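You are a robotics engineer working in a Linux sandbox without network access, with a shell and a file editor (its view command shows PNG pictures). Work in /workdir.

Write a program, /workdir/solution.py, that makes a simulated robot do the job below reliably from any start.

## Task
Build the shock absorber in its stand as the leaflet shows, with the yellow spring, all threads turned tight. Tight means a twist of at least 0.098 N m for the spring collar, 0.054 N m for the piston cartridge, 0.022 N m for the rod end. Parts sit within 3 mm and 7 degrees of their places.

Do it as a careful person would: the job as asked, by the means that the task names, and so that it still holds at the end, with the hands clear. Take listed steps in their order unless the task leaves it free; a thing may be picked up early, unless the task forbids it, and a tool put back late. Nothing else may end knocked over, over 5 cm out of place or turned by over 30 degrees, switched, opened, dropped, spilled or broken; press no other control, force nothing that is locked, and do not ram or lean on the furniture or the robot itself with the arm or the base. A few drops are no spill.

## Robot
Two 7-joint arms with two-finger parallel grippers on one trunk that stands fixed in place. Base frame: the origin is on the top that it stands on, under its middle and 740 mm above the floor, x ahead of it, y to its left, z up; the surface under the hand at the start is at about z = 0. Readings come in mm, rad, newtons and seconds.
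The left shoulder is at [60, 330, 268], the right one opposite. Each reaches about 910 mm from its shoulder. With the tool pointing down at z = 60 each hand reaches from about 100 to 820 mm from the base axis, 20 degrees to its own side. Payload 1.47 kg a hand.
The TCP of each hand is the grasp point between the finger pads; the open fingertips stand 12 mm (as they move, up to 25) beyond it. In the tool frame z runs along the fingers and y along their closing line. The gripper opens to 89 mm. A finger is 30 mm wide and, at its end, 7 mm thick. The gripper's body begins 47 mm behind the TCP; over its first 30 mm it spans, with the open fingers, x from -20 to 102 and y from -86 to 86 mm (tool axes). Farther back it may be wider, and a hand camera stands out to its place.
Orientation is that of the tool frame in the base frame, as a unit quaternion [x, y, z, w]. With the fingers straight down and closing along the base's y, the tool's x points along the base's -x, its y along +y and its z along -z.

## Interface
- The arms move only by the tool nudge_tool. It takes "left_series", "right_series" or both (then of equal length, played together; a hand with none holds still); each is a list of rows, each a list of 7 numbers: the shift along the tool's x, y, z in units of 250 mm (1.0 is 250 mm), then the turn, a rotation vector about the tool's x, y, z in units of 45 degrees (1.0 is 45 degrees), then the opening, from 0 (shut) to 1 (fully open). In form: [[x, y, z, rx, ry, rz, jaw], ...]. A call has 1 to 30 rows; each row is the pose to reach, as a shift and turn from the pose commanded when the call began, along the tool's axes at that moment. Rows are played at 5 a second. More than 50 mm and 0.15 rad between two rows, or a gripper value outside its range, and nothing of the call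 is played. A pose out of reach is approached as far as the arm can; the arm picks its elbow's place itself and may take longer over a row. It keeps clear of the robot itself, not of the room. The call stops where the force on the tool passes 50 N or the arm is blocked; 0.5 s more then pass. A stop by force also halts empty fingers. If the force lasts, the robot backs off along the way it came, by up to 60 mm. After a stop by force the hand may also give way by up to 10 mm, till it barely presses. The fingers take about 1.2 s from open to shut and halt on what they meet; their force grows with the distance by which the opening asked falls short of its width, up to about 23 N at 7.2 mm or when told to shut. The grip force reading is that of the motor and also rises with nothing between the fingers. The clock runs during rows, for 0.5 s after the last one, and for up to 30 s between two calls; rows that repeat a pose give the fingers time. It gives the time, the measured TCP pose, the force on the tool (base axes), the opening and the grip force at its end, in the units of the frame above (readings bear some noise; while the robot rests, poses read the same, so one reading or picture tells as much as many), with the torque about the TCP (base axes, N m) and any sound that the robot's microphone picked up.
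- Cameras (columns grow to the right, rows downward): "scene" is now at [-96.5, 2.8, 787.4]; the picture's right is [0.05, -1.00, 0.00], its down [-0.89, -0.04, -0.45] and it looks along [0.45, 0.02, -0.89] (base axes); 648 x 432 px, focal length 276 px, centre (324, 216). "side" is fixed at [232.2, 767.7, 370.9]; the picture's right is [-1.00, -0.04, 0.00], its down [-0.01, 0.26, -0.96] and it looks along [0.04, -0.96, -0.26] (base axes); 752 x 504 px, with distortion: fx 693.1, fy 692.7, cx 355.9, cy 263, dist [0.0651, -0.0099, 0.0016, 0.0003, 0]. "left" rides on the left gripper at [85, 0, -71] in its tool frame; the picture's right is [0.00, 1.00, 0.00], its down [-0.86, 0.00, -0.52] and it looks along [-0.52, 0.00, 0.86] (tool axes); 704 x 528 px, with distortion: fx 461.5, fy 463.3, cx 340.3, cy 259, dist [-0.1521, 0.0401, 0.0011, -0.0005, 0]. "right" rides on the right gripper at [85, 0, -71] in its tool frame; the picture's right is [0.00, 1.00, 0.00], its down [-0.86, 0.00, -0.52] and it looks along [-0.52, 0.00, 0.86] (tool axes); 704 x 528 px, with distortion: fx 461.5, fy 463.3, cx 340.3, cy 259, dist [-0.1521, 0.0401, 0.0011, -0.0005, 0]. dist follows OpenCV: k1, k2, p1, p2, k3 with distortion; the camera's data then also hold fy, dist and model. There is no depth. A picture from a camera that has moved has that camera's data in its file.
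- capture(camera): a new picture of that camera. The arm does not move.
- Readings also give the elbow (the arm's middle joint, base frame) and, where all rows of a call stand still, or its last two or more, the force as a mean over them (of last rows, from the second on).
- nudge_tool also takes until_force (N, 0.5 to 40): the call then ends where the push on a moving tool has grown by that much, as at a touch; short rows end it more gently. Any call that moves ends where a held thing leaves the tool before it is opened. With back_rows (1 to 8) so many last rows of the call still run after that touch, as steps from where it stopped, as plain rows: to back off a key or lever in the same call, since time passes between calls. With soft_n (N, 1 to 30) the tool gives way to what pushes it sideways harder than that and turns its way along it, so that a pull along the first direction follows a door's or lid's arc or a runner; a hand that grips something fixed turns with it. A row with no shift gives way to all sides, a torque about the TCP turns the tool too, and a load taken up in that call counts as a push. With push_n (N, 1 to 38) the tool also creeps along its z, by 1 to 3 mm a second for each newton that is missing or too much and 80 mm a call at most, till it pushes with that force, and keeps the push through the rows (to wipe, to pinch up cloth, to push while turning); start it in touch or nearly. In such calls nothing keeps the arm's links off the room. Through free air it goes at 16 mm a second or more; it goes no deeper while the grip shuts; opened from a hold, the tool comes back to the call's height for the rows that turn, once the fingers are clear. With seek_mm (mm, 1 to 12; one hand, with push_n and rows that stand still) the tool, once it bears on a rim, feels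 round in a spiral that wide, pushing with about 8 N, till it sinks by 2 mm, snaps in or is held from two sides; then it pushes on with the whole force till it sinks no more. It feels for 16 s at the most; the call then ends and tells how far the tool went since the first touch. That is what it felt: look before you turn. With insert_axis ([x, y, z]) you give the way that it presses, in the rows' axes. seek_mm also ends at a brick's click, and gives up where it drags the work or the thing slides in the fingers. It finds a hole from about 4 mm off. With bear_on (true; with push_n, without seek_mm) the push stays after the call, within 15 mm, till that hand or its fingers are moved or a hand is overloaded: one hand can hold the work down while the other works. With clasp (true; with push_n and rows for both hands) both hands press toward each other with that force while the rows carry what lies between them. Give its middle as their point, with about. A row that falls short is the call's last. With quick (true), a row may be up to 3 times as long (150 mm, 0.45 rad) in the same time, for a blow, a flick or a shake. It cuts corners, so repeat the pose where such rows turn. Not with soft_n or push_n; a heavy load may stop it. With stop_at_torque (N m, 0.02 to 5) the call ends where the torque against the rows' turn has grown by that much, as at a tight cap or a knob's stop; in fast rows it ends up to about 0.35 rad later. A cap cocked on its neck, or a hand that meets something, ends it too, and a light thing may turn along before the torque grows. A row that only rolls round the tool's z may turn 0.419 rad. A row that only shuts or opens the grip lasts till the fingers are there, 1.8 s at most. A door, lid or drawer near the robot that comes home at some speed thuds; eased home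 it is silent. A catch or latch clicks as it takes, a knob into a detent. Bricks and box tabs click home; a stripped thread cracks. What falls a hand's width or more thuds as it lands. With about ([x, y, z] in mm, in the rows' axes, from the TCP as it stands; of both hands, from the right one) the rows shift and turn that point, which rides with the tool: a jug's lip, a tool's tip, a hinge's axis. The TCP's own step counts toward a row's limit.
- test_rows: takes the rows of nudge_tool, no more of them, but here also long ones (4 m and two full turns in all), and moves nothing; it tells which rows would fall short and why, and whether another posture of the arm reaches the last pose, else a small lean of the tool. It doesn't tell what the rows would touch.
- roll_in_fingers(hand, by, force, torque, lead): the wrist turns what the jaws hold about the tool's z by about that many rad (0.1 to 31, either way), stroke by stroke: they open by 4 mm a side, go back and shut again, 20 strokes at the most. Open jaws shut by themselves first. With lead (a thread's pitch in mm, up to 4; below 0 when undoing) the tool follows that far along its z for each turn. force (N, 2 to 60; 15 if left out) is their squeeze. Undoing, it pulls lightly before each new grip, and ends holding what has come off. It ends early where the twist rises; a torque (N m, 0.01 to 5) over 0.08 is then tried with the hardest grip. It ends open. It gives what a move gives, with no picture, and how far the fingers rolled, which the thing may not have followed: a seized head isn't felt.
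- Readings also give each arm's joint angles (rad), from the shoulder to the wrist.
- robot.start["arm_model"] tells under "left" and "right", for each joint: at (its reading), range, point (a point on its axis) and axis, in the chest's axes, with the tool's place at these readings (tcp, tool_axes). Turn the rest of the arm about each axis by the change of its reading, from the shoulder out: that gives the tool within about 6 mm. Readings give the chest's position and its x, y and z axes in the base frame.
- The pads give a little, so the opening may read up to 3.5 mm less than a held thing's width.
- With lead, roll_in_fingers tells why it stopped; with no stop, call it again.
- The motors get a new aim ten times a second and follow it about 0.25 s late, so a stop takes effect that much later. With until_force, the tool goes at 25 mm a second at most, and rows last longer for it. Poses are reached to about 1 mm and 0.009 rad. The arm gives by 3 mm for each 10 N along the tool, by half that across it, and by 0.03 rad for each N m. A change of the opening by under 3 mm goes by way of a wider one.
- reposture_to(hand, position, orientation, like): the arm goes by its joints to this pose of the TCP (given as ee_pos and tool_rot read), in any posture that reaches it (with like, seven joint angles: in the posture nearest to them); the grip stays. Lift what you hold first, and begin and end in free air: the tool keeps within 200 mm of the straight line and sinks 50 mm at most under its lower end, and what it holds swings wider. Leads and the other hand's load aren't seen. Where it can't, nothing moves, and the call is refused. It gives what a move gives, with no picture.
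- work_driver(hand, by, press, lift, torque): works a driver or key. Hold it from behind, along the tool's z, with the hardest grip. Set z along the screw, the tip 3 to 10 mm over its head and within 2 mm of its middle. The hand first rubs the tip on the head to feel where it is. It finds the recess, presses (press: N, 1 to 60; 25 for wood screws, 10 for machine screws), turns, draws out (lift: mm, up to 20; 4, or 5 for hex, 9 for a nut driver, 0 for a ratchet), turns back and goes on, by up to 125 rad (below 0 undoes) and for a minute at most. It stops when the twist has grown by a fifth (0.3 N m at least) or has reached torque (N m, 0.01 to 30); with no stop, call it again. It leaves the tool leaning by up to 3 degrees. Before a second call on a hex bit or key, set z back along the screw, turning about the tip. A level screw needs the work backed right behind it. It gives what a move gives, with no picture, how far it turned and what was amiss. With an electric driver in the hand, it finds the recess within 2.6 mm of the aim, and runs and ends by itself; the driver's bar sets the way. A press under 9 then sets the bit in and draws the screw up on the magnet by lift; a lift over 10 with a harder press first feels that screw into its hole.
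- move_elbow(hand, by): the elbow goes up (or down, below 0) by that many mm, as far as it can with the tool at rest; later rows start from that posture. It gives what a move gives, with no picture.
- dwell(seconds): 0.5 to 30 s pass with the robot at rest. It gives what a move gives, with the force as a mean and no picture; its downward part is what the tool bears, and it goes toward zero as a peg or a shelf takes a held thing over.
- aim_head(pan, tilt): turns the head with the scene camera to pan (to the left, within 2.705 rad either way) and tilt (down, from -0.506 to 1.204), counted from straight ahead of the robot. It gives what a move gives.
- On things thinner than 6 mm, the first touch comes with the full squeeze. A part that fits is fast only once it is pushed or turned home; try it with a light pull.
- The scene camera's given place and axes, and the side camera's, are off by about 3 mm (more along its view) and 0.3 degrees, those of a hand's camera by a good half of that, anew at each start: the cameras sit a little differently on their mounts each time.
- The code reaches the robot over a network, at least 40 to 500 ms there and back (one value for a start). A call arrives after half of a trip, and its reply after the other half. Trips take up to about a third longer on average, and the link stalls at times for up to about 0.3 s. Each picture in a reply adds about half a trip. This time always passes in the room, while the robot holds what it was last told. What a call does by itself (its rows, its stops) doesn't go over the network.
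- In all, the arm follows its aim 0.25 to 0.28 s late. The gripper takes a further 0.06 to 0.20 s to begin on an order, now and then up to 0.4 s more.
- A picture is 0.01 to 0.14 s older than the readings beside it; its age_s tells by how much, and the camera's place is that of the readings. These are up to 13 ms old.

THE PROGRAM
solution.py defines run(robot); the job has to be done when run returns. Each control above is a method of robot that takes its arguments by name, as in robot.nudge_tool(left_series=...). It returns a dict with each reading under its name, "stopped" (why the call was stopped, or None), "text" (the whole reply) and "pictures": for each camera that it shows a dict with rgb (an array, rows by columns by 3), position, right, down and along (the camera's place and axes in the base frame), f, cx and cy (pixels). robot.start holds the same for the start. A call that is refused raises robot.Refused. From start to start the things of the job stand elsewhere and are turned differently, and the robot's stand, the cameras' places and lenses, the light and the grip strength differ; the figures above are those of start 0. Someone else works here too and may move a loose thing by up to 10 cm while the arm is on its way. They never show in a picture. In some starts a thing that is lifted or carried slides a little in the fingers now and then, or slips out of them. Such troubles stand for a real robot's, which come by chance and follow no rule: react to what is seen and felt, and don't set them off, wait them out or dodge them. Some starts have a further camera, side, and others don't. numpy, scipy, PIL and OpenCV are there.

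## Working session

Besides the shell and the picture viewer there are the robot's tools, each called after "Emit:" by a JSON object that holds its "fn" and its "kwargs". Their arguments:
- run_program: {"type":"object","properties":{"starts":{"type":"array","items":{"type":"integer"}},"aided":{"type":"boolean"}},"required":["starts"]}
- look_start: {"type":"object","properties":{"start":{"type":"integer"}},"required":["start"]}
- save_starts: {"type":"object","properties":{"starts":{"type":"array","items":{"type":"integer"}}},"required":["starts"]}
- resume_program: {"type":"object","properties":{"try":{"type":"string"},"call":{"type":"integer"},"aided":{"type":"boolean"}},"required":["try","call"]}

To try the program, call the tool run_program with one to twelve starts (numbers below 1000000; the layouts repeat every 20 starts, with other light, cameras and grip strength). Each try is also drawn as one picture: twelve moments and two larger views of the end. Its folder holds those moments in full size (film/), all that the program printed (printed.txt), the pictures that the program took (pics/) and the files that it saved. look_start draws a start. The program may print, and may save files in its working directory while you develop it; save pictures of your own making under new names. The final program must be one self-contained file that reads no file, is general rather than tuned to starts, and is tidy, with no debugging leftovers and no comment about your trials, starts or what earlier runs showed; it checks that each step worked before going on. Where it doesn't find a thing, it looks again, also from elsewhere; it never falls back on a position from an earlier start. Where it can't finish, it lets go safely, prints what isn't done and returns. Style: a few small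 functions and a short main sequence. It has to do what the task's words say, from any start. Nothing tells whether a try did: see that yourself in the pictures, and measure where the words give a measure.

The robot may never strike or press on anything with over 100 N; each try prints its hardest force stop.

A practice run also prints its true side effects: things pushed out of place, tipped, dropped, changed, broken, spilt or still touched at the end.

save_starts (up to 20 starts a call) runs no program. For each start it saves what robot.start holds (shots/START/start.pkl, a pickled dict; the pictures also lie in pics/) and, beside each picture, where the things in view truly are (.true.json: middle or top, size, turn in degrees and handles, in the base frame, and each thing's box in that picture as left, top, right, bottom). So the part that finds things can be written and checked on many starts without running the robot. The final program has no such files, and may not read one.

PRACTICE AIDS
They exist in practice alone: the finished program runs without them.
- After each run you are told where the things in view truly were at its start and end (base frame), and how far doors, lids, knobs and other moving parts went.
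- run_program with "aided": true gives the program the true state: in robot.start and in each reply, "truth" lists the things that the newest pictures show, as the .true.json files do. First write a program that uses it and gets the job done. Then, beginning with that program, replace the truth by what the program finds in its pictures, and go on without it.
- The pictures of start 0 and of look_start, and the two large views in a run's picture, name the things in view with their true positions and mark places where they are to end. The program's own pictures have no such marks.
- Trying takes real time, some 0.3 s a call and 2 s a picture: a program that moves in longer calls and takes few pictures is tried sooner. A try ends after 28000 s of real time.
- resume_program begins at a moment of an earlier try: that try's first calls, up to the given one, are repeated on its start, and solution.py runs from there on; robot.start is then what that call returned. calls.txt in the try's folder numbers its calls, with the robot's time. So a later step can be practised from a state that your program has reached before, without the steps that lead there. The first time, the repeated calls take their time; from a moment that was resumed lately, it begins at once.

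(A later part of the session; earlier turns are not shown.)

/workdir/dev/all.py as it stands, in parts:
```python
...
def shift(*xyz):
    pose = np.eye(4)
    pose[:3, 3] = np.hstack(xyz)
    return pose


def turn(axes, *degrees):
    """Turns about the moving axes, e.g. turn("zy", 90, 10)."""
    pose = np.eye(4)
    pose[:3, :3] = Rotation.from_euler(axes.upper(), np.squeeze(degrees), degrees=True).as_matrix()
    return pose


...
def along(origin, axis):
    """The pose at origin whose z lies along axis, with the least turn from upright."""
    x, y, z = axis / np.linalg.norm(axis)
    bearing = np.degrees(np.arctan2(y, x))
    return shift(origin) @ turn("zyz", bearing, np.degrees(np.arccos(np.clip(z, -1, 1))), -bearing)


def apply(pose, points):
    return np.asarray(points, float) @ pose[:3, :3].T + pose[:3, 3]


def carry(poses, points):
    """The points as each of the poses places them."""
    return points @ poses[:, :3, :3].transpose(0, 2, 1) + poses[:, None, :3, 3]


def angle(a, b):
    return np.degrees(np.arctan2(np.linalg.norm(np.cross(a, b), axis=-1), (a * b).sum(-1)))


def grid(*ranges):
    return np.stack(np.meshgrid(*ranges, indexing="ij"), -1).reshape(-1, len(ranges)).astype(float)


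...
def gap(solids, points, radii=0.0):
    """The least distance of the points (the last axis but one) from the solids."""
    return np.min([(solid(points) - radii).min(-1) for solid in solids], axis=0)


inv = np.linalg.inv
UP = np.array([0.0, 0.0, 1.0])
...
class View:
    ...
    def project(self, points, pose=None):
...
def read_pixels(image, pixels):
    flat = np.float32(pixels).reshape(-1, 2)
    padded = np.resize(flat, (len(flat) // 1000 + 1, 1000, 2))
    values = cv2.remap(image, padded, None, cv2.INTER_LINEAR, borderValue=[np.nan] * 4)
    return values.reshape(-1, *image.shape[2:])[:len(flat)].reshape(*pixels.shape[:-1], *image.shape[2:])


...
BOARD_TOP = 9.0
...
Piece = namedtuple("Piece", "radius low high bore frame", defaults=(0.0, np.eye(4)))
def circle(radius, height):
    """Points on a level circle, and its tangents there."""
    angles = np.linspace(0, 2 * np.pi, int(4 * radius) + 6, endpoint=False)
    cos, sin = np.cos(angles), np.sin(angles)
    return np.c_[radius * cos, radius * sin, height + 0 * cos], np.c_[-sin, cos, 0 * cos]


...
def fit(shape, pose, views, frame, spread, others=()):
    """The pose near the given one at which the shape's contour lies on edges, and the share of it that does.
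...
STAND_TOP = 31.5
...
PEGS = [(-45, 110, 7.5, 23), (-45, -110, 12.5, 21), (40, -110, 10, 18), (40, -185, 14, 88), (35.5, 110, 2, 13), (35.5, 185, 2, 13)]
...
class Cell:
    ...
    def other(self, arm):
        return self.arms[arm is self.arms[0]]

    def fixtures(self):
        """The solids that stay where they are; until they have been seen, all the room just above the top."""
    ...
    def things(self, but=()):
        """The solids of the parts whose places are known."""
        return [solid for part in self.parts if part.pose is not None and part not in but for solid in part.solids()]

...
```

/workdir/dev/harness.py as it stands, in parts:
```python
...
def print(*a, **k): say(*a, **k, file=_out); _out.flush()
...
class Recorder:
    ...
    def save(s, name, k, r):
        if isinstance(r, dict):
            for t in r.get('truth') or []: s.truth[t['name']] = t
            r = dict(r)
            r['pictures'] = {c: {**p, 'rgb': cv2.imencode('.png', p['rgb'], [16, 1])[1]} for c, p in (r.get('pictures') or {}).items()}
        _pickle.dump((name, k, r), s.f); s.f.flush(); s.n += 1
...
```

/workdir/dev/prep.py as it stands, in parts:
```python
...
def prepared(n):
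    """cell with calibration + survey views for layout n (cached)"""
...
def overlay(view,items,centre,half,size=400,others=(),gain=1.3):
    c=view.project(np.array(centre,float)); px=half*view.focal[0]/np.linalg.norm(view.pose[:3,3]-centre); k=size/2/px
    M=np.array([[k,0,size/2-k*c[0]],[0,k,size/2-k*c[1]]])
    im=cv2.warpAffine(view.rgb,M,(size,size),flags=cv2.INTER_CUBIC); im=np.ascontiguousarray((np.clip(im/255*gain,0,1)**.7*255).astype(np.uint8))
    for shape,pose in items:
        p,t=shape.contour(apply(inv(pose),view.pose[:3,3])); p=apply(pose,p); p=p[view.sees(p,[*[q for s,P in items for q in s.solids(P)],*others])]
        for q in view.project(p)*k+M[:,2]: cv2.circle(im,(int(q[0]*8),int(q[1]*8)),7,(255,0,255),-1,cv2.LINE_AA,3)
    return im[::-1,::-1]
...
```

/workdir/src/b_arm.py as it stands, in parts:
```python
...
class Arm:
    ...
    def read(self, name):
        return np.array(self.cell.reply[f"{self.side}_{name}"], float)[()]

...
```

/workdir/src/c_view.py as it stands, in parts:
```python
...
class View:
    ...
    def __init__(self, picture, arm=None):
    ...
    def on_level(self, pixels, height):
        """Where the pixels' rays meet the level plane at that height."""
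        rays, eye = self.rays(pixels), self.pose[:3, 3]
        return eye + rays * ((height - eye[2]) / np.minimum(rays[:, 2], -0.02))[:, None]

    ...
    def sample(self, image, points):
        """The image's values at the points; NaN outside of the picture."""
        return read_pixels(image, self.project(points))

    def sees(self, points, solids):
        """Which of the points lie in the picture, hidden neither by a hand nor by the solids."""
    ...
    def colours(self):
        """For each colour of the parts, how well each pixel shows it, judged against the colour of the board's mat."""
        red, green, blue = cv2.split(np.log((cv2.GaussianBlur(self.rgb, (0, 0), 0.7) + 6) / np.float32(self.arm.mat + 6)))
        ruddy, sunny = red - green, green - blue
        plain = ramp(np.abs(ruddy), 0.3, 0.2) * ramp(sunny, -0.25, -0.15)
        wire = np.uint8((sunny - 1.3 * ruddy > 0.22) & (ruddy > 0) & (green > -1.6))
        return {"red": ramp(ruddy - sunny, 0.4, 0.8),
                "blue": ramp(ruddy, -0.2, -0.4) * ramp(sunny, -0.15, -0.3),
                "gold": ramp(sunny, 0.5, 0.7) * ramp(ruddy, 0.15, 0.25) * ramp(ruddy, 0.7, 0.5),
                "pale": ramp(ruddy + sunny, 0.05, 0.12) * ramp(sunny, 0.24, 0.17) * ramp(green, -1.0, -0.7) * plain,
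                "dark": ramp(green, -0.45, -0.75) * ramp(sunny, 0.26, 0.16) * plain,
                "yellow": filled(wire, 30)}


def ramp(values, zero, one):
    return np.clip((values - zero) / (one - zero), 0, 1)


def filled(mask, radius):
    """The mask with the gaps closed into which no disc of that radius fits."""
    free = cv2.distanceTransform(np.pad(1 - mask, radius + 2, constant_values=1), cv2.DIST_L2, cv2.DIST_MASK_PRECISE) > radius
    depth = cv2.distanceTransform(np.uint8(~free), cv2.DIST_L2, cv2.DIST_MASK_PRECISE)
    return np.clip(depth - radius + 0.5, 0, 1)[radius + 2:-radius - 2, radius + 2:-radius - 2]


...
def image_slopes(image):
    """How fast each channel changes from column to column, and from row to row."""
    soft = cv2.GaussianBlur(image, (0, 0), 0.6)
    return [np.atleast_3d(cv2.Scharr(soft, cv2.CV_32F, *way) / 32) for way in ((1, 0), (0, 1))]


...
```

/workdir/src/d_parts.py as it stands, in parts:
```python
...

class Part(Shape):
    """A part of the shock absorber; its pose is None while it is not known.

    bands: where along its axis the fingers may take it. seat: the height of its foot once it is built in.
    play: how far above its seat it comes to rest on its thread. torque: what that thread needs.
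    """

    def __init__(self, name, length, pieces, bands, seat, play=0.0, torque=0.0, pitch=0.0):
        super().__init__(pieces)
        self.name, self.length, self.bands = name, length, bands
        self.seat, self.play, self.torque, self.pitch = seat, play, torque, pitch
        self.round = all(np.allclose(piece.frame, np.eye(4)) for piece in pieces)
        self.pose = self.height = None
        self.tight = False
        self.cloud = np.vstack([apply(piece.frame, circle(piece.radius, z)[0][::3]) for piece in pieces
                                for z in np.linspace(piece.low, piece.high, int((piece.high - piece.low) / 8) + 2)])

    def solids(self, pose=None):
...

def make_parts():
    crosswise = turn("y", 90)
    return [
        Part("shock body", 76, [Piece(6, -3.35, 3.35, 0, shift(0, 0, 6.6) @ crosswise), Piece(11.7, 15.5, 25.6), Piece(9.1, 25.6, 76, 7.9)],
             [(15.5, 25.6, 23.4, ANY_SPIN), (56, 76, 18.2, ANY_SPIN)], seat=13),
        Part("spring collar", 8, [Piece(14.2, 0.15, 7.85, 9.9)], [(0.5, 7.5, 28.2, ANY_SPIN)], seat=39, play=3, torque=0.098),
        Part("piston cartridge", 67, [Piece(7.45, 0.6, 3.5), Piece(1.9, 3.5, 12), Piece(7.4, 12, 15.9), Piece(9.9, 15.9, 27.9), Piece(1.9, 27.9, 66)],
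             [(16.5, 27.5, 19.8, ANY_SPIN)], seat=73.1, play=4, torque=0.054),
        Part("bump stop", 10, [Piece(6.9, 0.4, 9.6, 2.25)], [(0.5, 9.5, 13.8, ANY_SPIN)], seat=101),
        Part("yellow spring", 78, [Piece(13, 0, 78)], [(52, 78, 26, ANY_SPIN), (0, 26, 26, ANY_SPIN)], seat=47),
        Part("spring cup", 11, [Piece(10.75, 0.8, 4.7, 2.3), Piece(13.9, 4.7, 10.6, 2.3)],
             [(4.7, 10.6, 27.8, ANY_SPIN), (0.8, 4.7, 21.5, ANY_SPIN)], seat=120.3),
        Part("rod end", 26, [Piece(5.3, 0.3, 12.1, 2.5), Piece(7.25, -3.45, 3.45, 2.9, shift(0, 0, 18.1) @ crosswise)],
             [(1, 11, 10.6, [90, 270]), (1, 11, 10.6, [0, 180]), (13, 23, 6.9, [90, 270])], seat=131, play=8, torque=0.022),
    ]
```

View /workdir/dev/m.png

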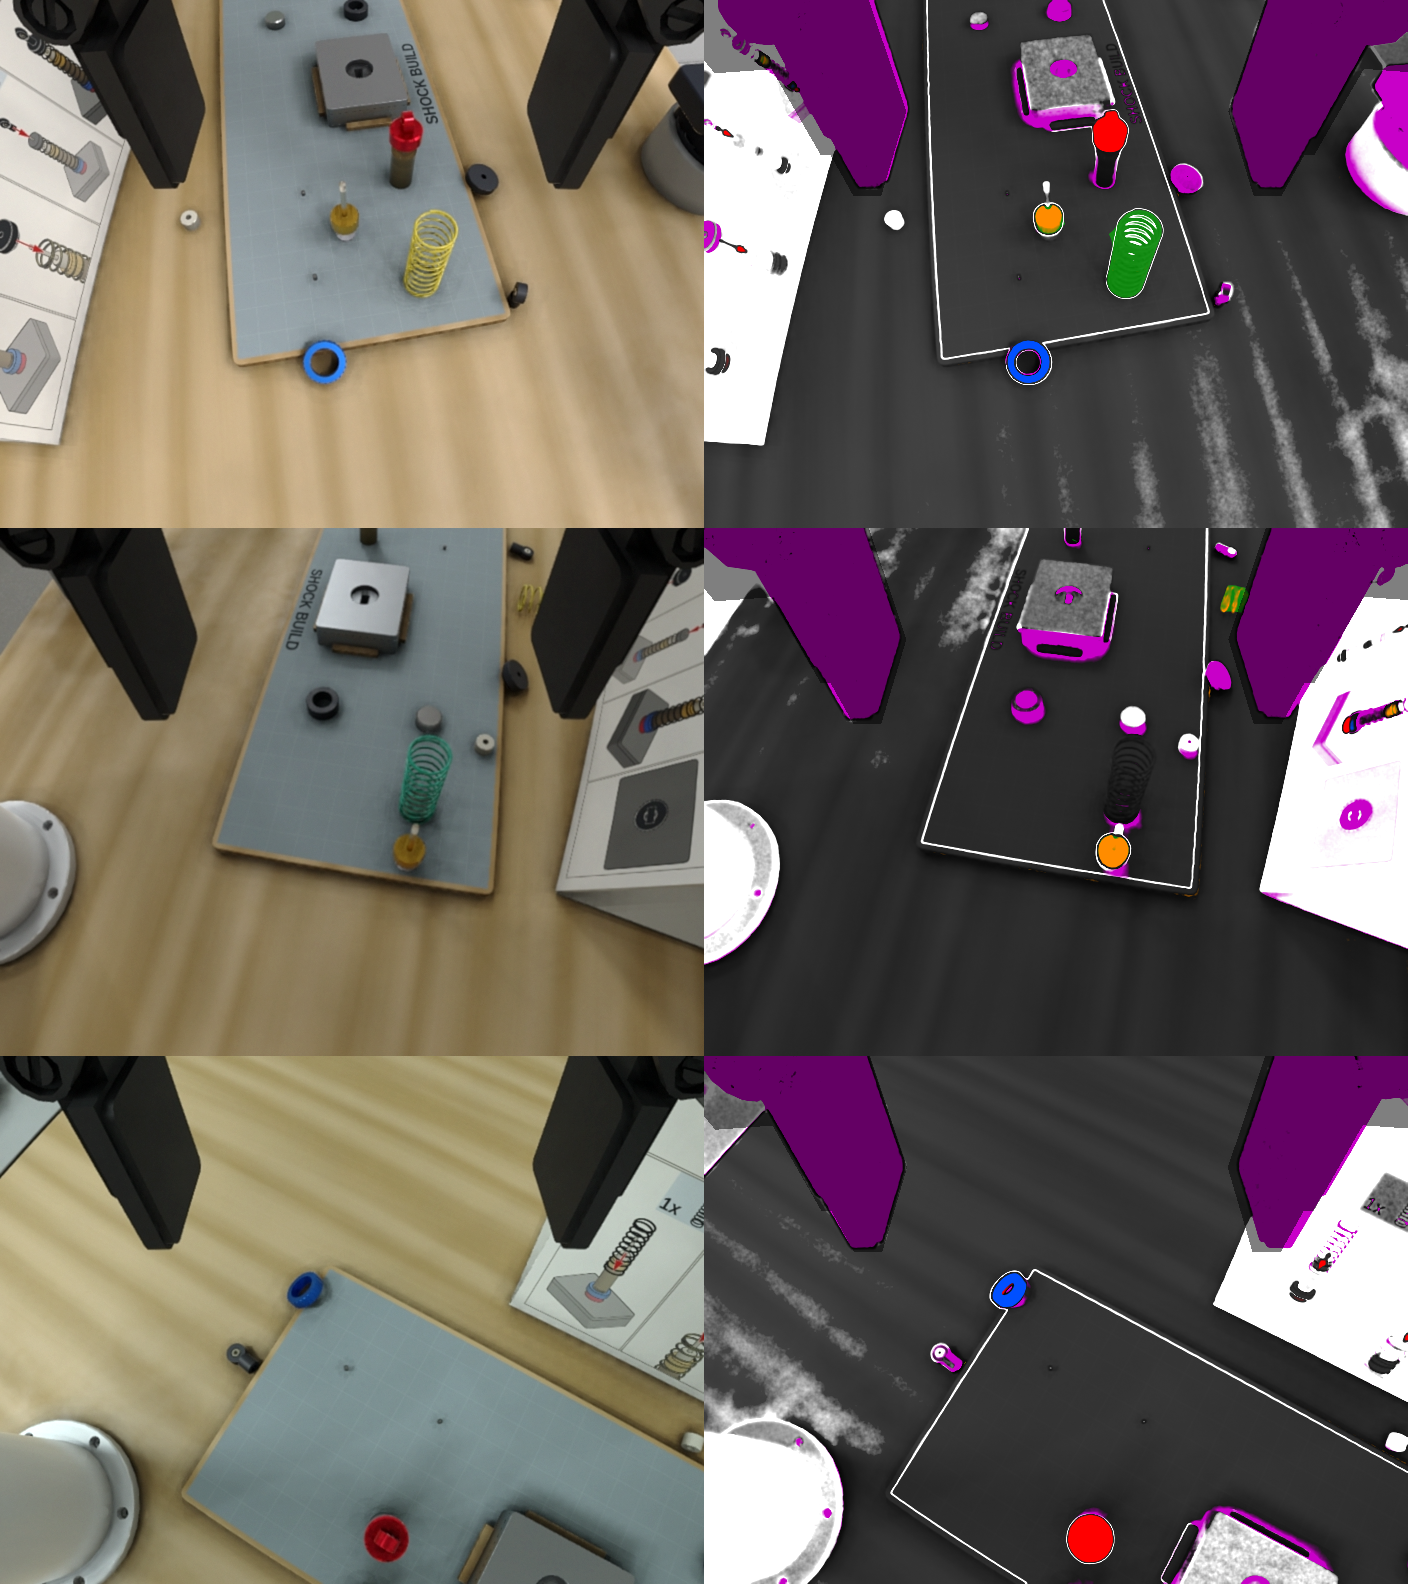

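```bash
cd /workdir; python - <<'E'
p='/workdir/src/c_view.py'; s=open(p).read()
a=s.index('        return {"red"'); b=s.index('def ramp')
s=s[:a]+'''        pale = ramp(ruddy + sunny, 0.05, 0.12) * ramp(sunny, 0.22, 0.15) * plain
        dark = ramp(green, -0.45, -0.75) * ramp(sunny, 0.26, 0.16) * plain
        maps = {"red": ramp(ruddy - np.maximum(sunny, 0), 0.4, 0.8), "blue": ramp(ruddy, -0.2, -0.4) * ramp(sunny, -0.15, -0.3),
                "gold": ramp(sunny, 0.5, 0.7) * ramp(ruddy, 0.15, 0.25) * ramp(ruddy, 0.7, 0.5), "yellow": filled(wire, 30),
                "pale": np.maximum(pale * (1 - dark), 0.6 * dark), "dark": np.maximum(dark, 0.6 * pale)}
        fingers = cv2.dilate(self.fingers, np.ones((7, 7))) > 0
        return {name: np.where(fingers, np.nan, values) for name, values in maps.items()}


'''+s[b:]
open(p,'w').write(s)

p='/workdir/src/d_parts.py'; s=open(p).read()
s=s.replace('''    def __init__(self, name, length, pieces, bands, seat, play=0.0, torque=0.0, pitch=0.0):
        super().__init__(pieces)
        self.name, self.length, self.bands = name, length, bands
        self.seat, self.play, self.torque, self.pitch = seat, play, torque, pitch
''','''    def __init__(self, name, colour, pieces, bands, seat, play=0.0, torque=0.0, painted=slice(None)):
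        super().__init__(pieces)
        self.name, self.colour, self.bands = name, colour, bands
        self.seat, self.play, self.torque = seat, play, torque
''')
s=s.replace('''        self.cloud = np.vstack([apply(piece.frame, circle(piece.radius, z)[0][::3]) for piece in pieces
                                for z in np.linspace(piece.low, piece.high, int((piece.high - piece.low) / 8) + 2)])
''','''        self.cloud, self.paint = surface(pieces), surface(pieces[painted])
        self.length = self.cloud[:, 2].max()
''')
s=s.replace('''class Part(Shape):''','''def surface(pieces):
    return np.vstack([apply(piece.frame, circle(piece.radius, z)[0][::3]) for piece in pieces
                      for z in np.linspace(piece.low, piece.high, int((piece.high - piece.low) / 8) + 2)])


class Part(Shape):''')
s=s.replace('''def make_parts():''','''class Spring(Part):
    """Its outline is that of its coils with the gaps between them filled in."""

    def slopes(self, view, pose):
        return image_slopes(0.5 * np.nan_to_num(view.colours[self.colour]))


def make_parts():''')
for n,l,c in (("shock body",76,"red"),("spring collar",8,"blue"),("piston cartridge",67,"gold"),("bump stop",10,"pale"),("yellow spring",78,"yellow"),("spring cup",11,"dark"),("rod end",26,"dark")):
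    s=s.replace(f'"{n}", {l},',f'"{n}", "{c}",')
s=s.replace('Part("yellow spring"','Spring("yellow spring"').replace("seat=13)","seat=13, painted=slice(2))").replace("seat=73.1, play=4, torque=0.054)","seat=73, play=3, torque=0.054, painted=slice(3, 4))")
open(p,'w').write(s)
E
cat > src/f_find.py <<'E'


# ---------------------------------------------------------------- finding the parts

def stand_out(view, part):
    """How well each pixel is the middle of a patch that has the part's colour and about its size."""
    depth = np.linalg.norm(view.on_level(view.centre, 15)[0] - view.pose[:3, 3])
    size = np.ptp(part.paint, axis=0).max() * view.focal[0] / min(depth, 450)
    colour = view.colours[part.colour]
    inner, outer = [cv2.blur(np.nan_to_num(colour), (int(width) | 1,) * 2) for width in (0.5 * min(size, 60), 2.4 * size)]
    return inner - outer + 0 * colour


def likely_spots(cell, part, views, middle, half, count):
    """The places around the middle at which most views show the part's colour."""
    size = np.ptp(part.paint, axis=0)
    step = size[:2].min() / 3.5
    spots = grid(*[np.arange(m - h, m + h, step) for m, h in zip(middle, half)], np.arange(4, part.length + STAND_TOP, 1.5 * step))
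    votes = np.array([view.sample(stand_out(view, part), spots) for view in views])
    scores = np.nansum(votes, 0) / (np.isfinite(votes).sum(0) + 1.5)
    order = np.argsort(-scores)[:4000]
    spots = spots[order[scores[order] > 0.1]]
    spots = spots[gap(cell.fixtures() + cell.shoulders + cell.things(but=[part]), spots[:, None]) > 2]
    found = []
    while len(spots) and len(found) < count:
        found.append(spots[0])
        spots = spots[np.linalg.norm(spots - spots[0], axis=1) > 0.8 * size.max() + 5]
    return found


def cover(part, poses, views, ground):
    """For each pose: the share of the part that falls on its colour in the views, less a fine if it does not rest on the ground."""
    points = carry(poses, part.paint[::len(part.paint) // 70 + 1])
    shown = np.array([view.sample(view.colours[part.colour], points) for view in views])
    share = np.nansum(shown, (0, 2)) / (np.isfinite(shown).sum((0, 2)) + 0.3 * np.isnan(shown).sum((0, 2)))
    return share - 0.02 * np.abs(gap(ground, carry(poses, part.cloud[::2]))).clip(1, 15)


def trial_poses(part, spot, views, ground):
    """Some different poses in which the part covers the patch of colour at the spot, the best first."""
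    rng = np.random.default_rng(0)
    middle = np.ptp(part.paint[:, 2]) / 2 + part.paint[:, 2].min()
    ways = np.vstack([grid([0, 60, 120], [0, 180], [0]), grid(range(0, 360, 45), [40, 90, 140], [0])])
    poses = np.array([shift(spot) @ turn("zyz", *way) @ shift(0, 0, -middle) for way in ways])
    for scale in np.geomspace(1, 0.12, 12):
        moves = np.tile(np.eye(4), (30, 1, 1))
        moves[1:, :3, :3] = Rotation.from_rotvec(rng.normal(size=(29, 3)) * scale * 0.3).as_matrix()
        moves[1:, :3, 3] = rng.normal(size=(29, 3)) * scale * np.ptp(part.paint, axis=0) / 5
        trials = poses[:, None] @ shift(0, 0, middle) @ moves @ shift(0, 0, -middle)
        scores = cover(part, trials.reshape(-1, 4, 4), views, ground).reshape(len(poses), -1)
        poses = trials[np.arange(len(poses)), scores.argmax(1)]
    chosen = []
    for pose in poses[np.argsort(-scores.max(1))]:
        if all(angle(pose[:3, 2], other[:3, 2]) > 25 or not (part.round or abs(pose[:3, 0] @ other[:3, 0]) > 0.9) for other in chosen):
            chosen.append(pose)
    return chosen[:4]


def fit_resting(cell, part, pose, views, others, slack=1.0):
    """Fits the part to the views; if it is all but upright or upside down, it is taken to be just that."""
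    middle = shift(0, 0, part.paint[:, 2].mean())
    spin = 0 if part.round else 8 * slack
    pose, share = fit(part, pose, views, pose @ middle, [1.5 * slack] * 3 + [6 * slack] * 2 + [spin], others)
    if abs(pose[2, 2]) > np.cos(np.radians(7)):
        level = along(np.zeros(3), np.sign(pose[2, 2]) * pose[:3, 2])
        pose = shift((pose @ middle)[:3, 3]) @ inv(level) @ shift(-(pose @ middle)[:3, 3]) @ pose
        pose, share = fit(part, pose, views, pose @ middle, [0.7, 0.7, 0.7, 0, 0, spin / 3], others)
    return pose, share


def search(cell, part, views, middle, half):
    """The part's most likely pose within half of the middle, and how well it agrees with the views."""
    others = cell.fixtures() + cell.shoulders + cell.things(but=[part])
    best, most = None, 0.0
    for spot in likely_spots(cell, part, views, middle, half, 3):
        seeing = [view for view in views if view.sees(spot + grid([-4, 4], [-4, 4], [4]), others).mean() > 0.7]
        seeing = sorted(seeing, key=lambda view: np.linalg.norm(view.pose[:3, 3] - spot))[:5]
        ground = [solid for solid in others if solid(spot) < part.length + 30]
        for pose in trial_poses(part, spot, seeing, ground) if len(seeing) > 1 else []:
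            pose, share = fit_resting(cell, part, pose, seeing, others)
            score = share + cover(part, pose[None], seeing, ground)[0]
            if score > most:
                best, most = pose, score
    return best, most
E
cat > dev/t_find.py <<'E'
from prep import *
def err(part,pose,t):
    mid=apply(pose,[0,0,{'shock body':38,'spring collar':4,'piston cartridge':33.5,'bump stop':5,'yellow spring':39,'spring cup':5.5,'rod end':13}[part.name]])
    tilt=angle(pose[:3,2],UP); d=abs(tilt-t['tilt'])
    if part.name in('spring collar','bump stop','yellow spring'): d=min(d,abs(180-tilt-t['tilt']))
    return np.linalg.norm(mid-t['centre']),d
if __name__=='__main__':
  for n in map(int,sys.argv[1:]):
    cell,vs,th=prepared(n); out=[]; t0=time.time()
    for part in cell.parts:
        pose,score=search(cell,part,vs,(cell.board[0,3]-30,cell.board[1,3]),(260,370))
        if pose is None: out.append(f'{part.name[-6:]}: NONE'); continue
        part.pose=pose; e,d=err(part,pose,th[part.name])
        out.append(f"{part.name[-6:]}{'!!' if e>2 or d>6 else '  '}{score:.2f} {e:4.1f} {d:3.0f}({th[part.name]['tilt']:3d})")
    print(f'{n:2d}',' | '.join(out),round(time.time()-t0),flush=True)
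E
cd dev; export OMP_NUM_THREADS=1 OPENBLAS_NUM_THREADS=1; (python t_find.py 9 3 > /tmp/a.txt 2>&1 &  python t_find.py 10 7 > /tmp/b.txt 2>&1; wait); cat /tmp/a.txt /tmp/b.txt
```

```text
 9 k body!!1.02  8.2  23(180) | collar  1.09  0.7   2( 26) | tridge!!0.69 12.6  44(  0) | p stop!!1.17 239.4  61(  0) | spring  1.60  0.8   0(  0) | ng cup!!1.05 240.3  51( 14) | od end!!1.10 345.9 145(  0) 25
 3 k body!!1.00  7.8  21(180) | collar  1.00  0.5   2( 39) | tridge!!0.81 15.8  61(  0) | p stop!!1.13 164.9  34( 90) | spring  1.33  0.5   0(  0) | ng cup!!1.18 92.3  48(  0) | od end!!1.08 370.0  51( 98) 24
10 k body!!1.05  3.0   7(180) | collar  1.23  1.1   0(  0) | tridge!!0.90 289.5  59(  0) | p stop!!1.47  1.2  11(  0) | spring  1.41  0.6   0( 90) | ng cup!!1.13 163.9 102( 37) | od end!!1.12 179.4  56( 98) 20
 7 k body!!0.33 25.0  16(  4) | collar: NONE | tridge!!0.58 12.1  35(  4) | p stop!!1.29 270.7  39(  4) | spring!!0.64 11.8  25(  4) | ng cup!!1.23 255.6 142(  0) | od end!!1.11 149.0 124( 11) 17
```

```bash
cd /workdir/dev; grep -n "def gather" -A3 t6.py; cat > /tmp/t3.py <<'E'
import sys; sys.path.insert(0,'/workdir/dev')
from t_find import *
n=int(sys.argv[1]); cell,vs,th=prepared(n); ims=[]
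for part in cell.parts:
    others = cell.fixtures() + cell.shoulders + cell.things(but=[part])
    spots=likely_spots(cell,part,vs,(cell.board[0,3]-30,cell.board[1,3]),(260,370),3)
    print(part.name,th[part.name]['centre'],np.round(spots).tolist())
    for spot in spots[:1]:
        seeing = [view for view in vs if view.sees(spot + grid([-4, 4], [-4, 4], [4]), others).mean() > 0.7]
        seeing = sorted(seeing, key=lambda view: np.linalg.norm(view.pose[:3, 3] - spot))[:5]
        ground = [solid for solid in others if solid(spot) < part.length + 30]
        ps=trial_poses(part,spot,seeing,ground); print(len(seeing),[(round(angle(p[:3,2],UP)),round(cover(part,p[None],seeing,ground)[0],2)) for p in ps])
        for v in seeing[:3]: ims.append(overlay(v,[(part,ps[0])],spot,45,220))
save('/workdir/dev/m.png',ims,6)
E
python /tmp/t3.py 9
```

```text
3:def gather(n): return [d for d in sorted(glob.glob(f'/workdir/runs/0[01][019]_start{n}'))if os.path.exists(d+'/log.pkl')][-1].split('/')[-1]
4-if __name__=='__main__':
5-  for n in [int(a) for a in sys.argv[1:]]:
6-    log=readlog(gather(n)); cell=logcell(log); vs=logviews(cell,log); th=logtruth(log); t=time.time()
shock body [274.0, -24.0, 47.0] [[269.0, -24.0, 64.0], [276.0, -31.0, 94.0], [269.0, -18.0, 34.0]]
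5 [(159, np.float64(0.8)), (158, np.float64(0.8)), (157, np.float64(0.79)), (151, np.float64(0.79))]
spring collar [356.0, 114.0, 10.0] [[352.0, 109.0, 16.0]]
5 [(130, np.float64(0.64)), (49, np.float64(0.64)), (53, np.float64(0.64)), (136, np.float64(0.63))]
piston cartridge [326.0, 18.0, 43.0] [[326.0, 22.0, 29.0], [320.0, 11.0, 46.0], [331.0, 33.0, 12.0]]
5 [(113, np.float64(0.58)), (76, np.float64(0.57)), (115, np.float64(0.57)), (112, np.float64(0.57))]
bump stop [448.0, -19.0, 5.0] [[446.0, -21.0, 10.0], [357.0, -241.0, 21.0], [481.0, -268.0, 10.0]]
5 [(66, np.float64(0.69)), (119, np.float64(0.69)), (52, np.float64(0.67)), (84, np.float64(0.67))]
yellow spring [278.0, 67.0, 48.0] [[280.0, 71.0, 15.0], [280.0, 57.0, 81.0], [324.0, 20.0, 26.0]]
5 [(0, np.float64(0.8)), (174, np.float64(0.79)), (161, np.float64(0.67)), (28, np.float64(0.67))]
spring cup [208.0, -13.0, 8.0] [[275.0, -242.0, 28.0], [283.0, -131.0, 40.0], [211.0, 91.0, 16.0]]
5 [(115, np.float64(0.9)), (133, np.float64(0.89)), (87, np.float64(0.89)), (66, np.float64(0.89))]
rod end [211.0, 92.0, 13.0] [[273.0, -240.0, 26.0], [288.0, -128.0, 35.0], [358.0, -242.0, 22.0]]
5 [(133, np.float64(0.91)), (134, np.float64(0.91)), (173, np.float64(0.9)), (178, np.float64(0.89))]
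```

View /workdir/dev/m.png

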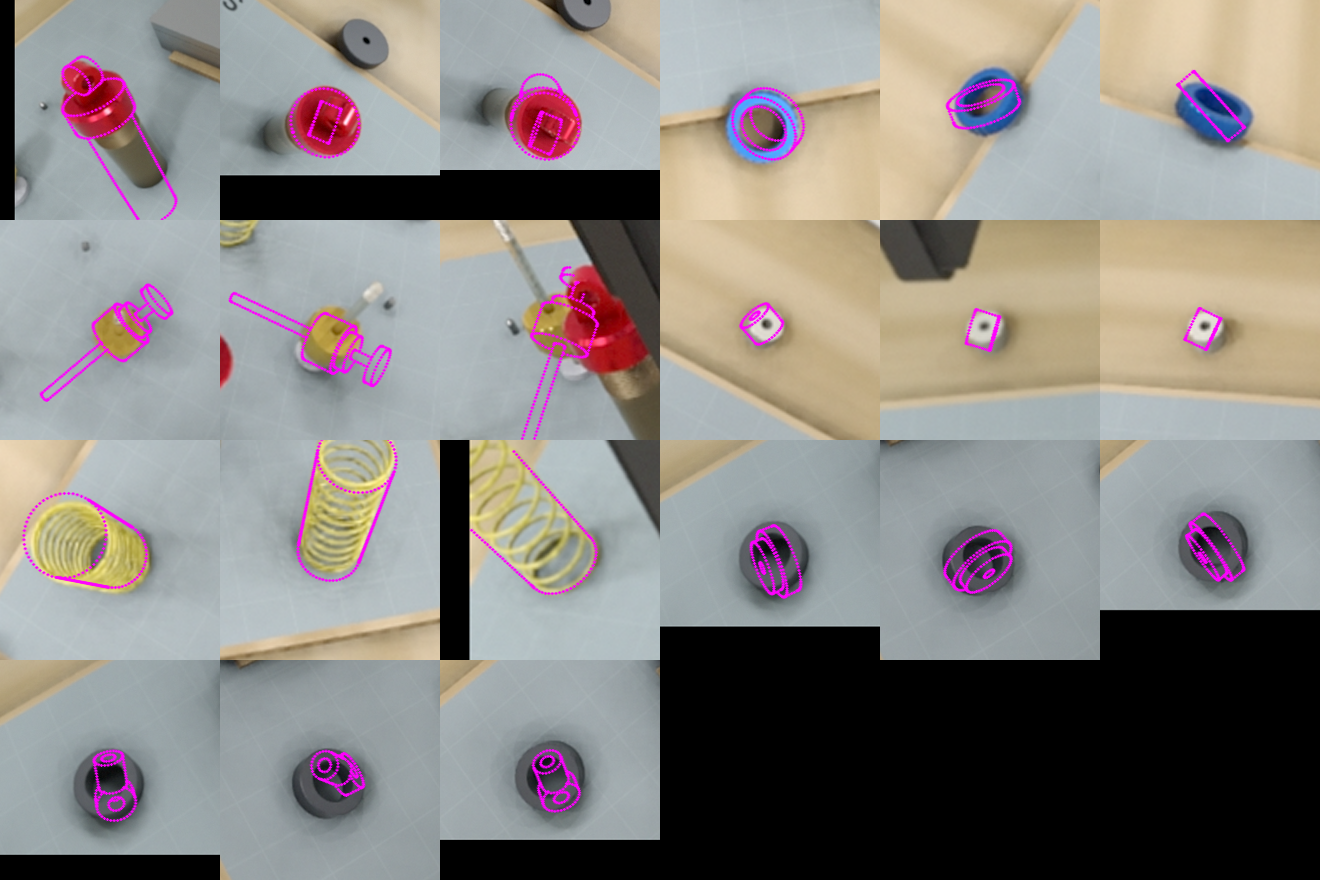

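```bash
cd /workdir; sed -i "s#runs/0\[01\]\[019\]_start{n}'))if#runs/0[01][019]_start{n}'))if d.split('/')[-1][:3] in('009','010','011') and#" dev/t6.py; cat > src/f_find.py <<'E'


# ---------------------------------------------------------------- finding the parts

def stand_out(cell, view, part):
    """How well each pixel is the middle of a patch that has the part's colour and about its size."""
    depth = np.linalg.norm(view.on_level(view.centre, 15)[0] - view.pose[:3, 3])
    size = np.ptp(part.paint, axis=0).max() * view.focal[0] / min(depth, 450)
    holders = [(x, y, radius + 2, BOARD_TOP, height + 1) for x, y, radius, height in PEGS] + [(-30, 0, 14, STAND_TOP, STAND_TOP)]
    holders = view.outline(apply(cell.board @ shift(x, y, 0), surface([Piece(*sizes)])) for x, y, *sizes in holders)
    colour = view.colours[part.colour] * (1 - holders * (part.colour in ("pale", "dark")))
    inner, outer = [cv2.blur(np.nan_to_num(colour), (int(width) | 1,) * 2) for width in (0.5 * min(size, 60), 2.4 * size)]
    return inner - outer + 0 * colour


def likely_spots(cell, part, views, middle, half, count):
    """The places around the middle at which most views show the part's colour."""
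    size = np.ptp(part.paint, axis=0)
    step = size[:2].min() / 3.5
    spots = grid(*[np.arange(m - h, m + h, step) for m, h in zip(middle, half)], np.arange(4, part.length + STAND_TOP, 1.5 * step))
    votes = np.array([view.sample(stand_out(cell, view, part), spots) for view in views])
    scores = np.nansum(votes, 0) / (np.isfinite(votes).sum(0) + 1.5)
    order = np.argsort(-scores)[:6000]
    spots = spots[order[scores[order] > 0.1]]
    spots = spots[gap(cell.fixtures() + cell.shoulders + cell.things(but=[part]), spots[:, None]) > 2]
    found = []
    while len(spots) and len(found) < count:
        found.append(spots[0])
        spots = spots[np.linalg.norm(spots - spots[0], axis=1) > 0.8 * size.max() + 12]
    return found


def contrast(part, poses, views, ground, blur=1.5):
    """For each pose: how much more of the part's colour lies just inside its outline than just outside.

    A pose in which it does not rest on the ground gets less.
    """
    points = carry(poses, part.paint[::len(part.paint) // 90 + 1])
    ways = circle(1.7, 0)[0][:, :2] / 1.7
    steps = []
    for view in views:
        pixels = np.float32(view.project(points))
        outline = np.take_along_axis(pixels, (pixels @ np.float32(ways.T)).argmax(1)[..., None], 1)
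        offsets = np.array([-2, -0.8, 0.8, 2])[:, None, None, None] * blur * ways * view.focal / np.linalg.norm(view.pose[:3, 3] - points[0, 0])
        shown = read_pixels(view.colours[part.colour], outline + offsets)
        steps.append(shown[:2].mean(0) - shown[2:].mean(0))
    share = np.nansum(steps, (0, 2)) / (np.isfinite(steps).sum((0, 2)) + 0.3 * np.isnan(steps).sum((0, 2)))
    return share - 0.03 * (np.abs(gap(ground, carry(poses, part.cloud[::2]))).clip(1.5, 15) - 1.5)


def trial_poses(part, spot, views, ground):
    """Some different poses in which the part fits the patch of colour at the spot, and their contrasts."""
    rng = np.random.default_rng(0)
    middle = shift(0, 0, np.ptp(part.paint[:, 2]) / 2 + part.paint[:, 2].min())
    ways = np.vstack([grid([0, 45, 90, 135], [0, 180], [0]), grid(range(0, 360, 45), [35, 90, 145], [0])])
    poses = np.array([shift(spot) @ turn("zyz", *way) for way in ways])
    freedom = np.where(ways[:, 1:2] % 180 == 0, [0, 0, 0.3], 0.3)[:, None]
    for scale in np.geomspace(1, 0.1, 12):
        noise = rng.normal(size=(2, len(ways), 20, 3)) * scale * (np.arange(20) > 0)[:, None]
        moves = np.tile(np.eye(4), (len(ways), 20, 1, 1))
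        moves[..., :3, :3] = Rotation.from_rotvec((noise[0] * freedom).reshape(-1, 3)).as_matrix().reshape(-1, 20, 3, 3)
        moves[..., :3, 3] = noise[1] * (np.ptp(part.paint, axis=0) + 10) / 6
        trials = poses[:, None] @ moves
        scores = contrast(part, trials.reshape(-1, 4, 4) @ inv(middle), views, ground, 1 + 2.5 * scale).reshape(len(ways), -1)
        poses = trials[np.arange(len(ways)), scores.argmax(1)]
    chosen = []
    for score, pose in sorted(zip(scores.max(1), poses @ inv(middle)), key=lambda pair: -pair[0] - 0.05 * (abs(pair[1][2, 2]) > 0.999)):
        if all(angle(pose[:3, 2], other[:3, 2]) > 25 or not (part.round or abs(pose[:3, 0] @ other[:3, 0]) > 0.9) for _, other in chosen):
            chosen.append((score, pose))
    return chosen[:5]


def fit_resting(part, pose, views, others, slack=1.0):
    """Fits the part to the views; if it is all but upright or upside down, it is taken to be just that."""
    middle = shift(0, 0, part.paint[:, 2].mean())
    spin = 0 if part.round else 8 * slack
    if abs(pose[2, 2]) < 0.9999:
        pose, share = fit(part, pose, views, pose @ middle, [1.2 * slack] * 3 + [5 * slack] * 2 + [spin], others)
    if abs(pose[2, 2]) > np.cos(np.radians(6)):
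        level = along(np.zeros(3), np.sign(pose[2, 2]) * pose[:3, 2])
        pose = shift((pose @ middle)[:3, 3]) @ inv(level) @ shift(-(pose @ middle)[:3, 3]) @ pose
        pose, share = fit(part, pose, views, pose @ middle, [1.2 * slack] * 3 + [0, 0, spin], others)
    return pose, share


def search(cell, part, views, middle, half):
    """The part's most likely pose within half of the middle, and how well it agrees with the views."""
    others = cell.fixtures() + cell.shoulders + cell.things(but=[part])
    trials = []
    for spot in likely_spots(cell, part, views, middle, half, 4):
        seeing = [view for view in views if view.sees(spot + grid([-5, 5], [-5, 5], [4]), others).mean() > 0.7]
        seeing = sorted(seeing, key=lambda view: np.linalg.norm(view.pose[:3, 3] - spot))[:5]
        ground = [solid for solid in others if solid(spot) < part.length + 30]
        if len(seeing) > 1:
            trials += [(score, pose, seeing, ground) for score, pose in trial_poses(part, spot, seeing, ground)]
    best, most = None, 0.0
    for score, pose, seeing, ground in sorted(trials, key=lambda trial: -trial[0])[:8]:
        if score + 0.8 > most:
            pose, share = fit_resting(part, pose, seeing, others)
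            score = share + contrast(part, pose[None], seeing, ground)[0]
            if score > most:
                best, most = pose, score
    return best, most
E
cd dev; export OMP_NUM_THREADS=1 OPENBLAS_NUM_THREADS=1; (python t_find.py 9 3 > /tmp/a.txt 2>&1 &  python t_find.py 10 7 > /tmp/b.txt 2>&1; wait); cat /tmp/a.txt /tmp/b.txt
```

```text
 9 k body  1.46  0.2   0(180) | collar  1.43  0.6   1( 26) | tridge  1.19  0.6   0(  0) | p stop  1.45  0.4   0(  0) | spring  1.67  0.8   0(  0) | ng cup!!0.89  1.3  14( 14) | od end!!0.91  1.2  16(  0) 22
 3 k body  1.45  0.6   0(180) | collar  1.23  0.3   1( 39) | tridge  1.37  0.3   0(  0) | p stop!!1.33  2.2   3( 90) | spring  1.32  0.5   0(  0) | ng cup  1.01  1.7   0(  0) | od end!!1.13  1.3   6( 98) 22
10 k body  1.52  0.4   0(180) | collar  1.35  1.3   0(  0) | tridge  1.19  0.4   0(  0) | p stop  1.48  0.4   0(  0) | spring  1.48  0.6   0( 90) | ng cup  1.24  0.7   2( 37) | od end  1.20  0.7   2( 98) 18
 7 k body  1.49  0.3   0(180) | collar  1.70  0.2   0(  0) | tridge  1.30  0.9   0(  0) | p stop  1.61  0.2   0(  0) | spring  1.53  0.8   0(  0) | ng cup  1.64  0.8   0(  0) | od end  1.56  0.3   0(  0) 21
```

```bash
cd /workdir/dev; export OMP_NUM_THREADS=1 OPENBLAS_NUM_THREADS=1; (python t_find.py 0 1 2 4 5 6 8 > /tmp/a.txt 2>&1 &  python t_find.py 11 13 14 15 16 17 18 19 > /tmp/b.txt 2>&1; wait); cat /tmp/a.txt /tmp/b.txt
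```

```text
 0 k body  1.46  0.2   0(180) | collar  1.55  0.4   0(  0) | tridge  1.22  0.4   0(  0) | p stop  1.44  0.3   0(  0) | spring  1.55  0.7   0(  0) | ng cup  1.43  0.5   1( 39) | od end!!1.29  1.7   6(  0) 19
 1 k body  1.48  0.4   0(180) | collar  1.45  0.1   0(  0) | tridge  1.33  0.8   0(  0) | p stop  1.40  0.5   0(  0) | spring  1.47  0.6   2( 90) | ng cup  1.39  0.7   1( 52) | od end  1.44  0.7   0(  0) 20
 2 k body  1.37  0.5   0(180) | collar  1.53  0.2   0(  0) | tridge!!1.19  2.7  16(  0) | p stop  1.31  0.5   0(  0) | spring  1.51  0.8   0(  0) | ng cup  1.45  1.0   0(  0) | od end  1.34  1.0   0(  0) 17
 4 k body  1.45  0.3   0(180) | collar  1.66  0.3   0(  0) | tridge  1.48  0.4   0(  0) | p stop  1.40  0.4   0(  0) | spring  1.54  0.4   0(  0) | ng cup  1.49  0.9   0(  0) | od end!!1.14  1.8  10( 98) 20
 5 k body  1.52  0.1   0(180) | collar  1.61  0.5   0(  0) | tridge  1.41  0.4   0(  0) | p stop  1.14  0.6   0(  0) | spring  1.55  0.4   0(  0) | ng cup  1.34  0.7   0(  0) | od end!!0.75 400.3  82(  0) 16
 6 k body  1.44  0.4   0(180) | collar  1.61  0.6   0(  0) | tridge  1.27  0.7   0(  0) | p stop  1.55  0.7   0(  0) | spring  1.26  0.7   0(  0) | ng cup  1.42  0.3   0(  0) | od end  1.47  0.4   0(  0) 17
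 8 k body  1.46  0.4   0(180) | collar  1.58  0.6   1( 38) | tridge  1.26  0.8   0(  0) | p stop  1.44  0.3   0(  0) | spring  1.53  0.7   1( 90) | ng cup  1.34  0.5   0(  0) | od end  1.34  0.5   0(  0) 15
11 k body  1.50  0.5   0(180) | collar  1.50  0.5   0(  0) | tridge  1.34  1.5   0(  0) | p stop  1.38  0.4   0(  0) | spring  1.34  0.8   0( 90) | ng cup  1.40  1.0   0(  0) | od end!!1.29  1.2  16(  0) 16
13 k body  1.55  0.3   0(180) | collar  1.28  0.6   0(  0) | tridge  1.26  0.5   0(  0) | p stop  1.39  0.5   0(  0) | spring  1.64  1.5   0(  0) | ng cup  1.54  1.5   0(  0) | od end!!0.86 403.5  96(  0) 18
14 k body  1.53  0.1   0(180) | collar  1.69  0.4   0(  0) | tridge  1.40  1.0   0(  0) | p stop  1.53  0.4   0(  0) | spring  1.06  0.9   0(  0) | ng cup  1.33  0.9   0(  0) | od end  1.22  1.8   5( 98) 20
15 k body  1.44  0.1   0(180) | collar  1.53  0.5   0(  0) | tridge  1.33  0.5   0(  0) | p stop  1.66  0.5   0(  0) | spring  1.49  1.2   0(  0) | ng cup  1.33  0.8   0( 36) | od end  1.48  0.6   0(  0) 18
16 k body  1.47  0.3   0(180) | collar  1.27  1.4   2( 26) | tridge  1.47  0.3   0(  0) | p stop  1.31  0.3   0(  0) | spring  1.57  1.1   0(  0) | ng cup  1.19  0.9   0(  0) | od end!!0.94  3.1 157(  0) 19
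17 k body  1.46  0.2   0(180) | collar  1.68  0.4   0(  0) | tridge  1.37  0.7   0(  0) | p stop  1.17  0.6   0(  0) | spring  1.21  1.6   0(  0) | ng cup  1.32  0.6   1( 33) | od end  1.19  0.6   0(  0) 18
18 k body  1.53  0.5   0(180) | collar  1.64  0.5   0(  0) | tridge  1.32  0.4   0(  0) | p stop  1.52  0.5   0(  0) | spring  1.47  0.8   0(  0) | ng cup  1.51  0.9   0(  0) | od end  1.49  0.4   0(  0) 16
19 k body  1.54  0.3   0(180) | collar  1.57  0.3   0(  0) | tridge  1.35  0.7   0(  0) | p stop!!1.13  4.2  37(  0) | spring  1.59  1.0   0(  0) | ng cup  1.50  1.2   0(  0) | od end  1.28  0.5   0(  0) 17
```

```bash
cd /workdir/dev; cat > /tmp/t3.py <<'E'
import sys; sys.path.insert(0,'/workdir/dev')
from t_find import *
ims=[]
for arg in sys.argv[1:]:
    n,k=map(int,arg.split(':')); cell,vs,th=prepared(n); part=cell.parts[k]; c=np.array(th[part.name]['centre'])
    for p in cell.parts[:k]:
        cc=th[p.name]['centre']; p.pose,_=search(cell,p,vs,cc[:2],(30,30))
    others = cell.fixtures() + cell.shoulders + cell.things(but=[part])
    spots=likely_spots(cell,part,vs,(cell.board[0,3]-30,cell.board[1,3]),(260,370),8)
    seeing = [view for view in vs if view.sees(c + grid([-5, 5], [-5, 5], [4]), others).mean() > 0.7]
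    print(n,part.name,c,apply(inv(cell.board),c),len(seeing),np.round(spots).tolist(),[round(float(v.sample(stand_out(cell,v,part),c[None])[0]),2) for v in seeing])
    pose,sc=search(cell,part,vs,c[:2],(30,30)); print(sc)
    seeing = sorted(seeing, key=lambda view: np.linalg.norm(view.pose[:3, 3] - c))[:3]
    for v in (seeing*3)[:3]:
        ims.append(overlay(v,[(part,pose)] if pose is not None else [],c,28,220))
        rgb=v.rgb; v.rgb=np.nan_to_num(v.colours[part.colour])[...,None]*np.float32([190,190,190]); ims.append(overlay(v,[],c,28,220)); v.rgb=rgb
save('/workdir/dev/m.png',ims,6)
E
python /tmp/t3.py 5:6 13:6 16:6 19:3 9:5 2:2
```

```text
5 rod end [146.  97.  13.] [-122.75  231.02   13.  ] 7 [[355.0, -187.0, 22.0], [214.0, -292.0, 17.0], [264.0, -184.0, 22.0], [146.0, 34.0, 13.0], [5.0, -40.0, 52.0], [217.0, -184.0, 22.0], [146.0, 98.0, 17.0], [49.0, -37.0, 26.0]] [0.15, 0.47, 0.27, 0.26, 0.51, 0.29, 0.32]
0.7333710848028114
13 rod end [120. 123.  13.] [-149.16  106.77   13.  ] 11 [[211.0, -269.0, 13.0], [120.0, 122.0, 17.0], [214.0, -248.0, 39.0], [326.0, -107.0, 22.0], [446.0, 119.0, 13.0], [428.0, 213.0, 13.0], [458.0, 19.0, 17.0], [29.0, -34.0, 52.0]] [0.53, 0.4, 0.46, 0.53, 0.32, 0.56, 0.53, 0.4, 0.57, 0.43, 0.45]
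1.162823160402321
16 rod end [373. 160.  13.] [104.48 243.57  13.  ] 5 [[279.0, -187.0, 22.0], [185.0, -98.0, 13.0], [373.0, 160.0, 17.0], [123.0, -2.0, 13.0], [50.0, -31.0, 22.0], [44.0, 31.0, 52.0], [264.0, -134.0, 22.0], [-15.0, -37.0, 44.0]] [0.72, 0.47, 0.56, 0.47, 0.45]
0.9141797703742482
19 bump stop [191. 138.   5.] [-127.2   222.03    5.  ] 7 [[195.0, 137.0, 10.0], [492.0, -40.0, 10.0], [496.0, -17.0, 10.0], [465.0, -315.0, 16.0], [473.0, -249.0, 10.0], [500.0, 22.0, 10.0], [485.0, -125.0, 10.0], [489.0, -83.0, 10.0]] [0.47, 0.73, 0.72, 0.77, 0.59, 0.71, 0.49]
1.1276490523624934
9 spring cup [208. -13.   8.] [-111.24  120.72    8.  ] 13 [[211.0, 91.0, 16.0], [211.0, -12.0, 4.0], [61.0, -44.0, 40.0], [481.0, -258.0, 16.0], [441.0, -20.0, 16.0], [505.0, -115.0, 16.0], [61.0, -4.0, 28.0], [513.0, -76.0, 16.0]] [0.85, 0.65, 0.19, 0.09, 0.84, 0.09, 0.07, 0.14, 0.06, 0.41, 0.08, 0.3, 0.09]
0.9059693173418812
2 piston cartridge [244.  74.  43.] [-75.06 207.84  43.  ] 6 [[247.0, 72.0, 29.0], [242.0, 61.0, 54.0], [247.0, 39.0, 88.0], [247.0, 95.0, 12.0], [208.0, -157.0, 4.0], [527.0, -190.0, 80.0], [270.0, 100.0, 96.0], [505.0, -185.0, 96.0]] [0.65, 0.68, 0.63, 0.79, 0.61, 0.02]
1.2120173314407645
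```

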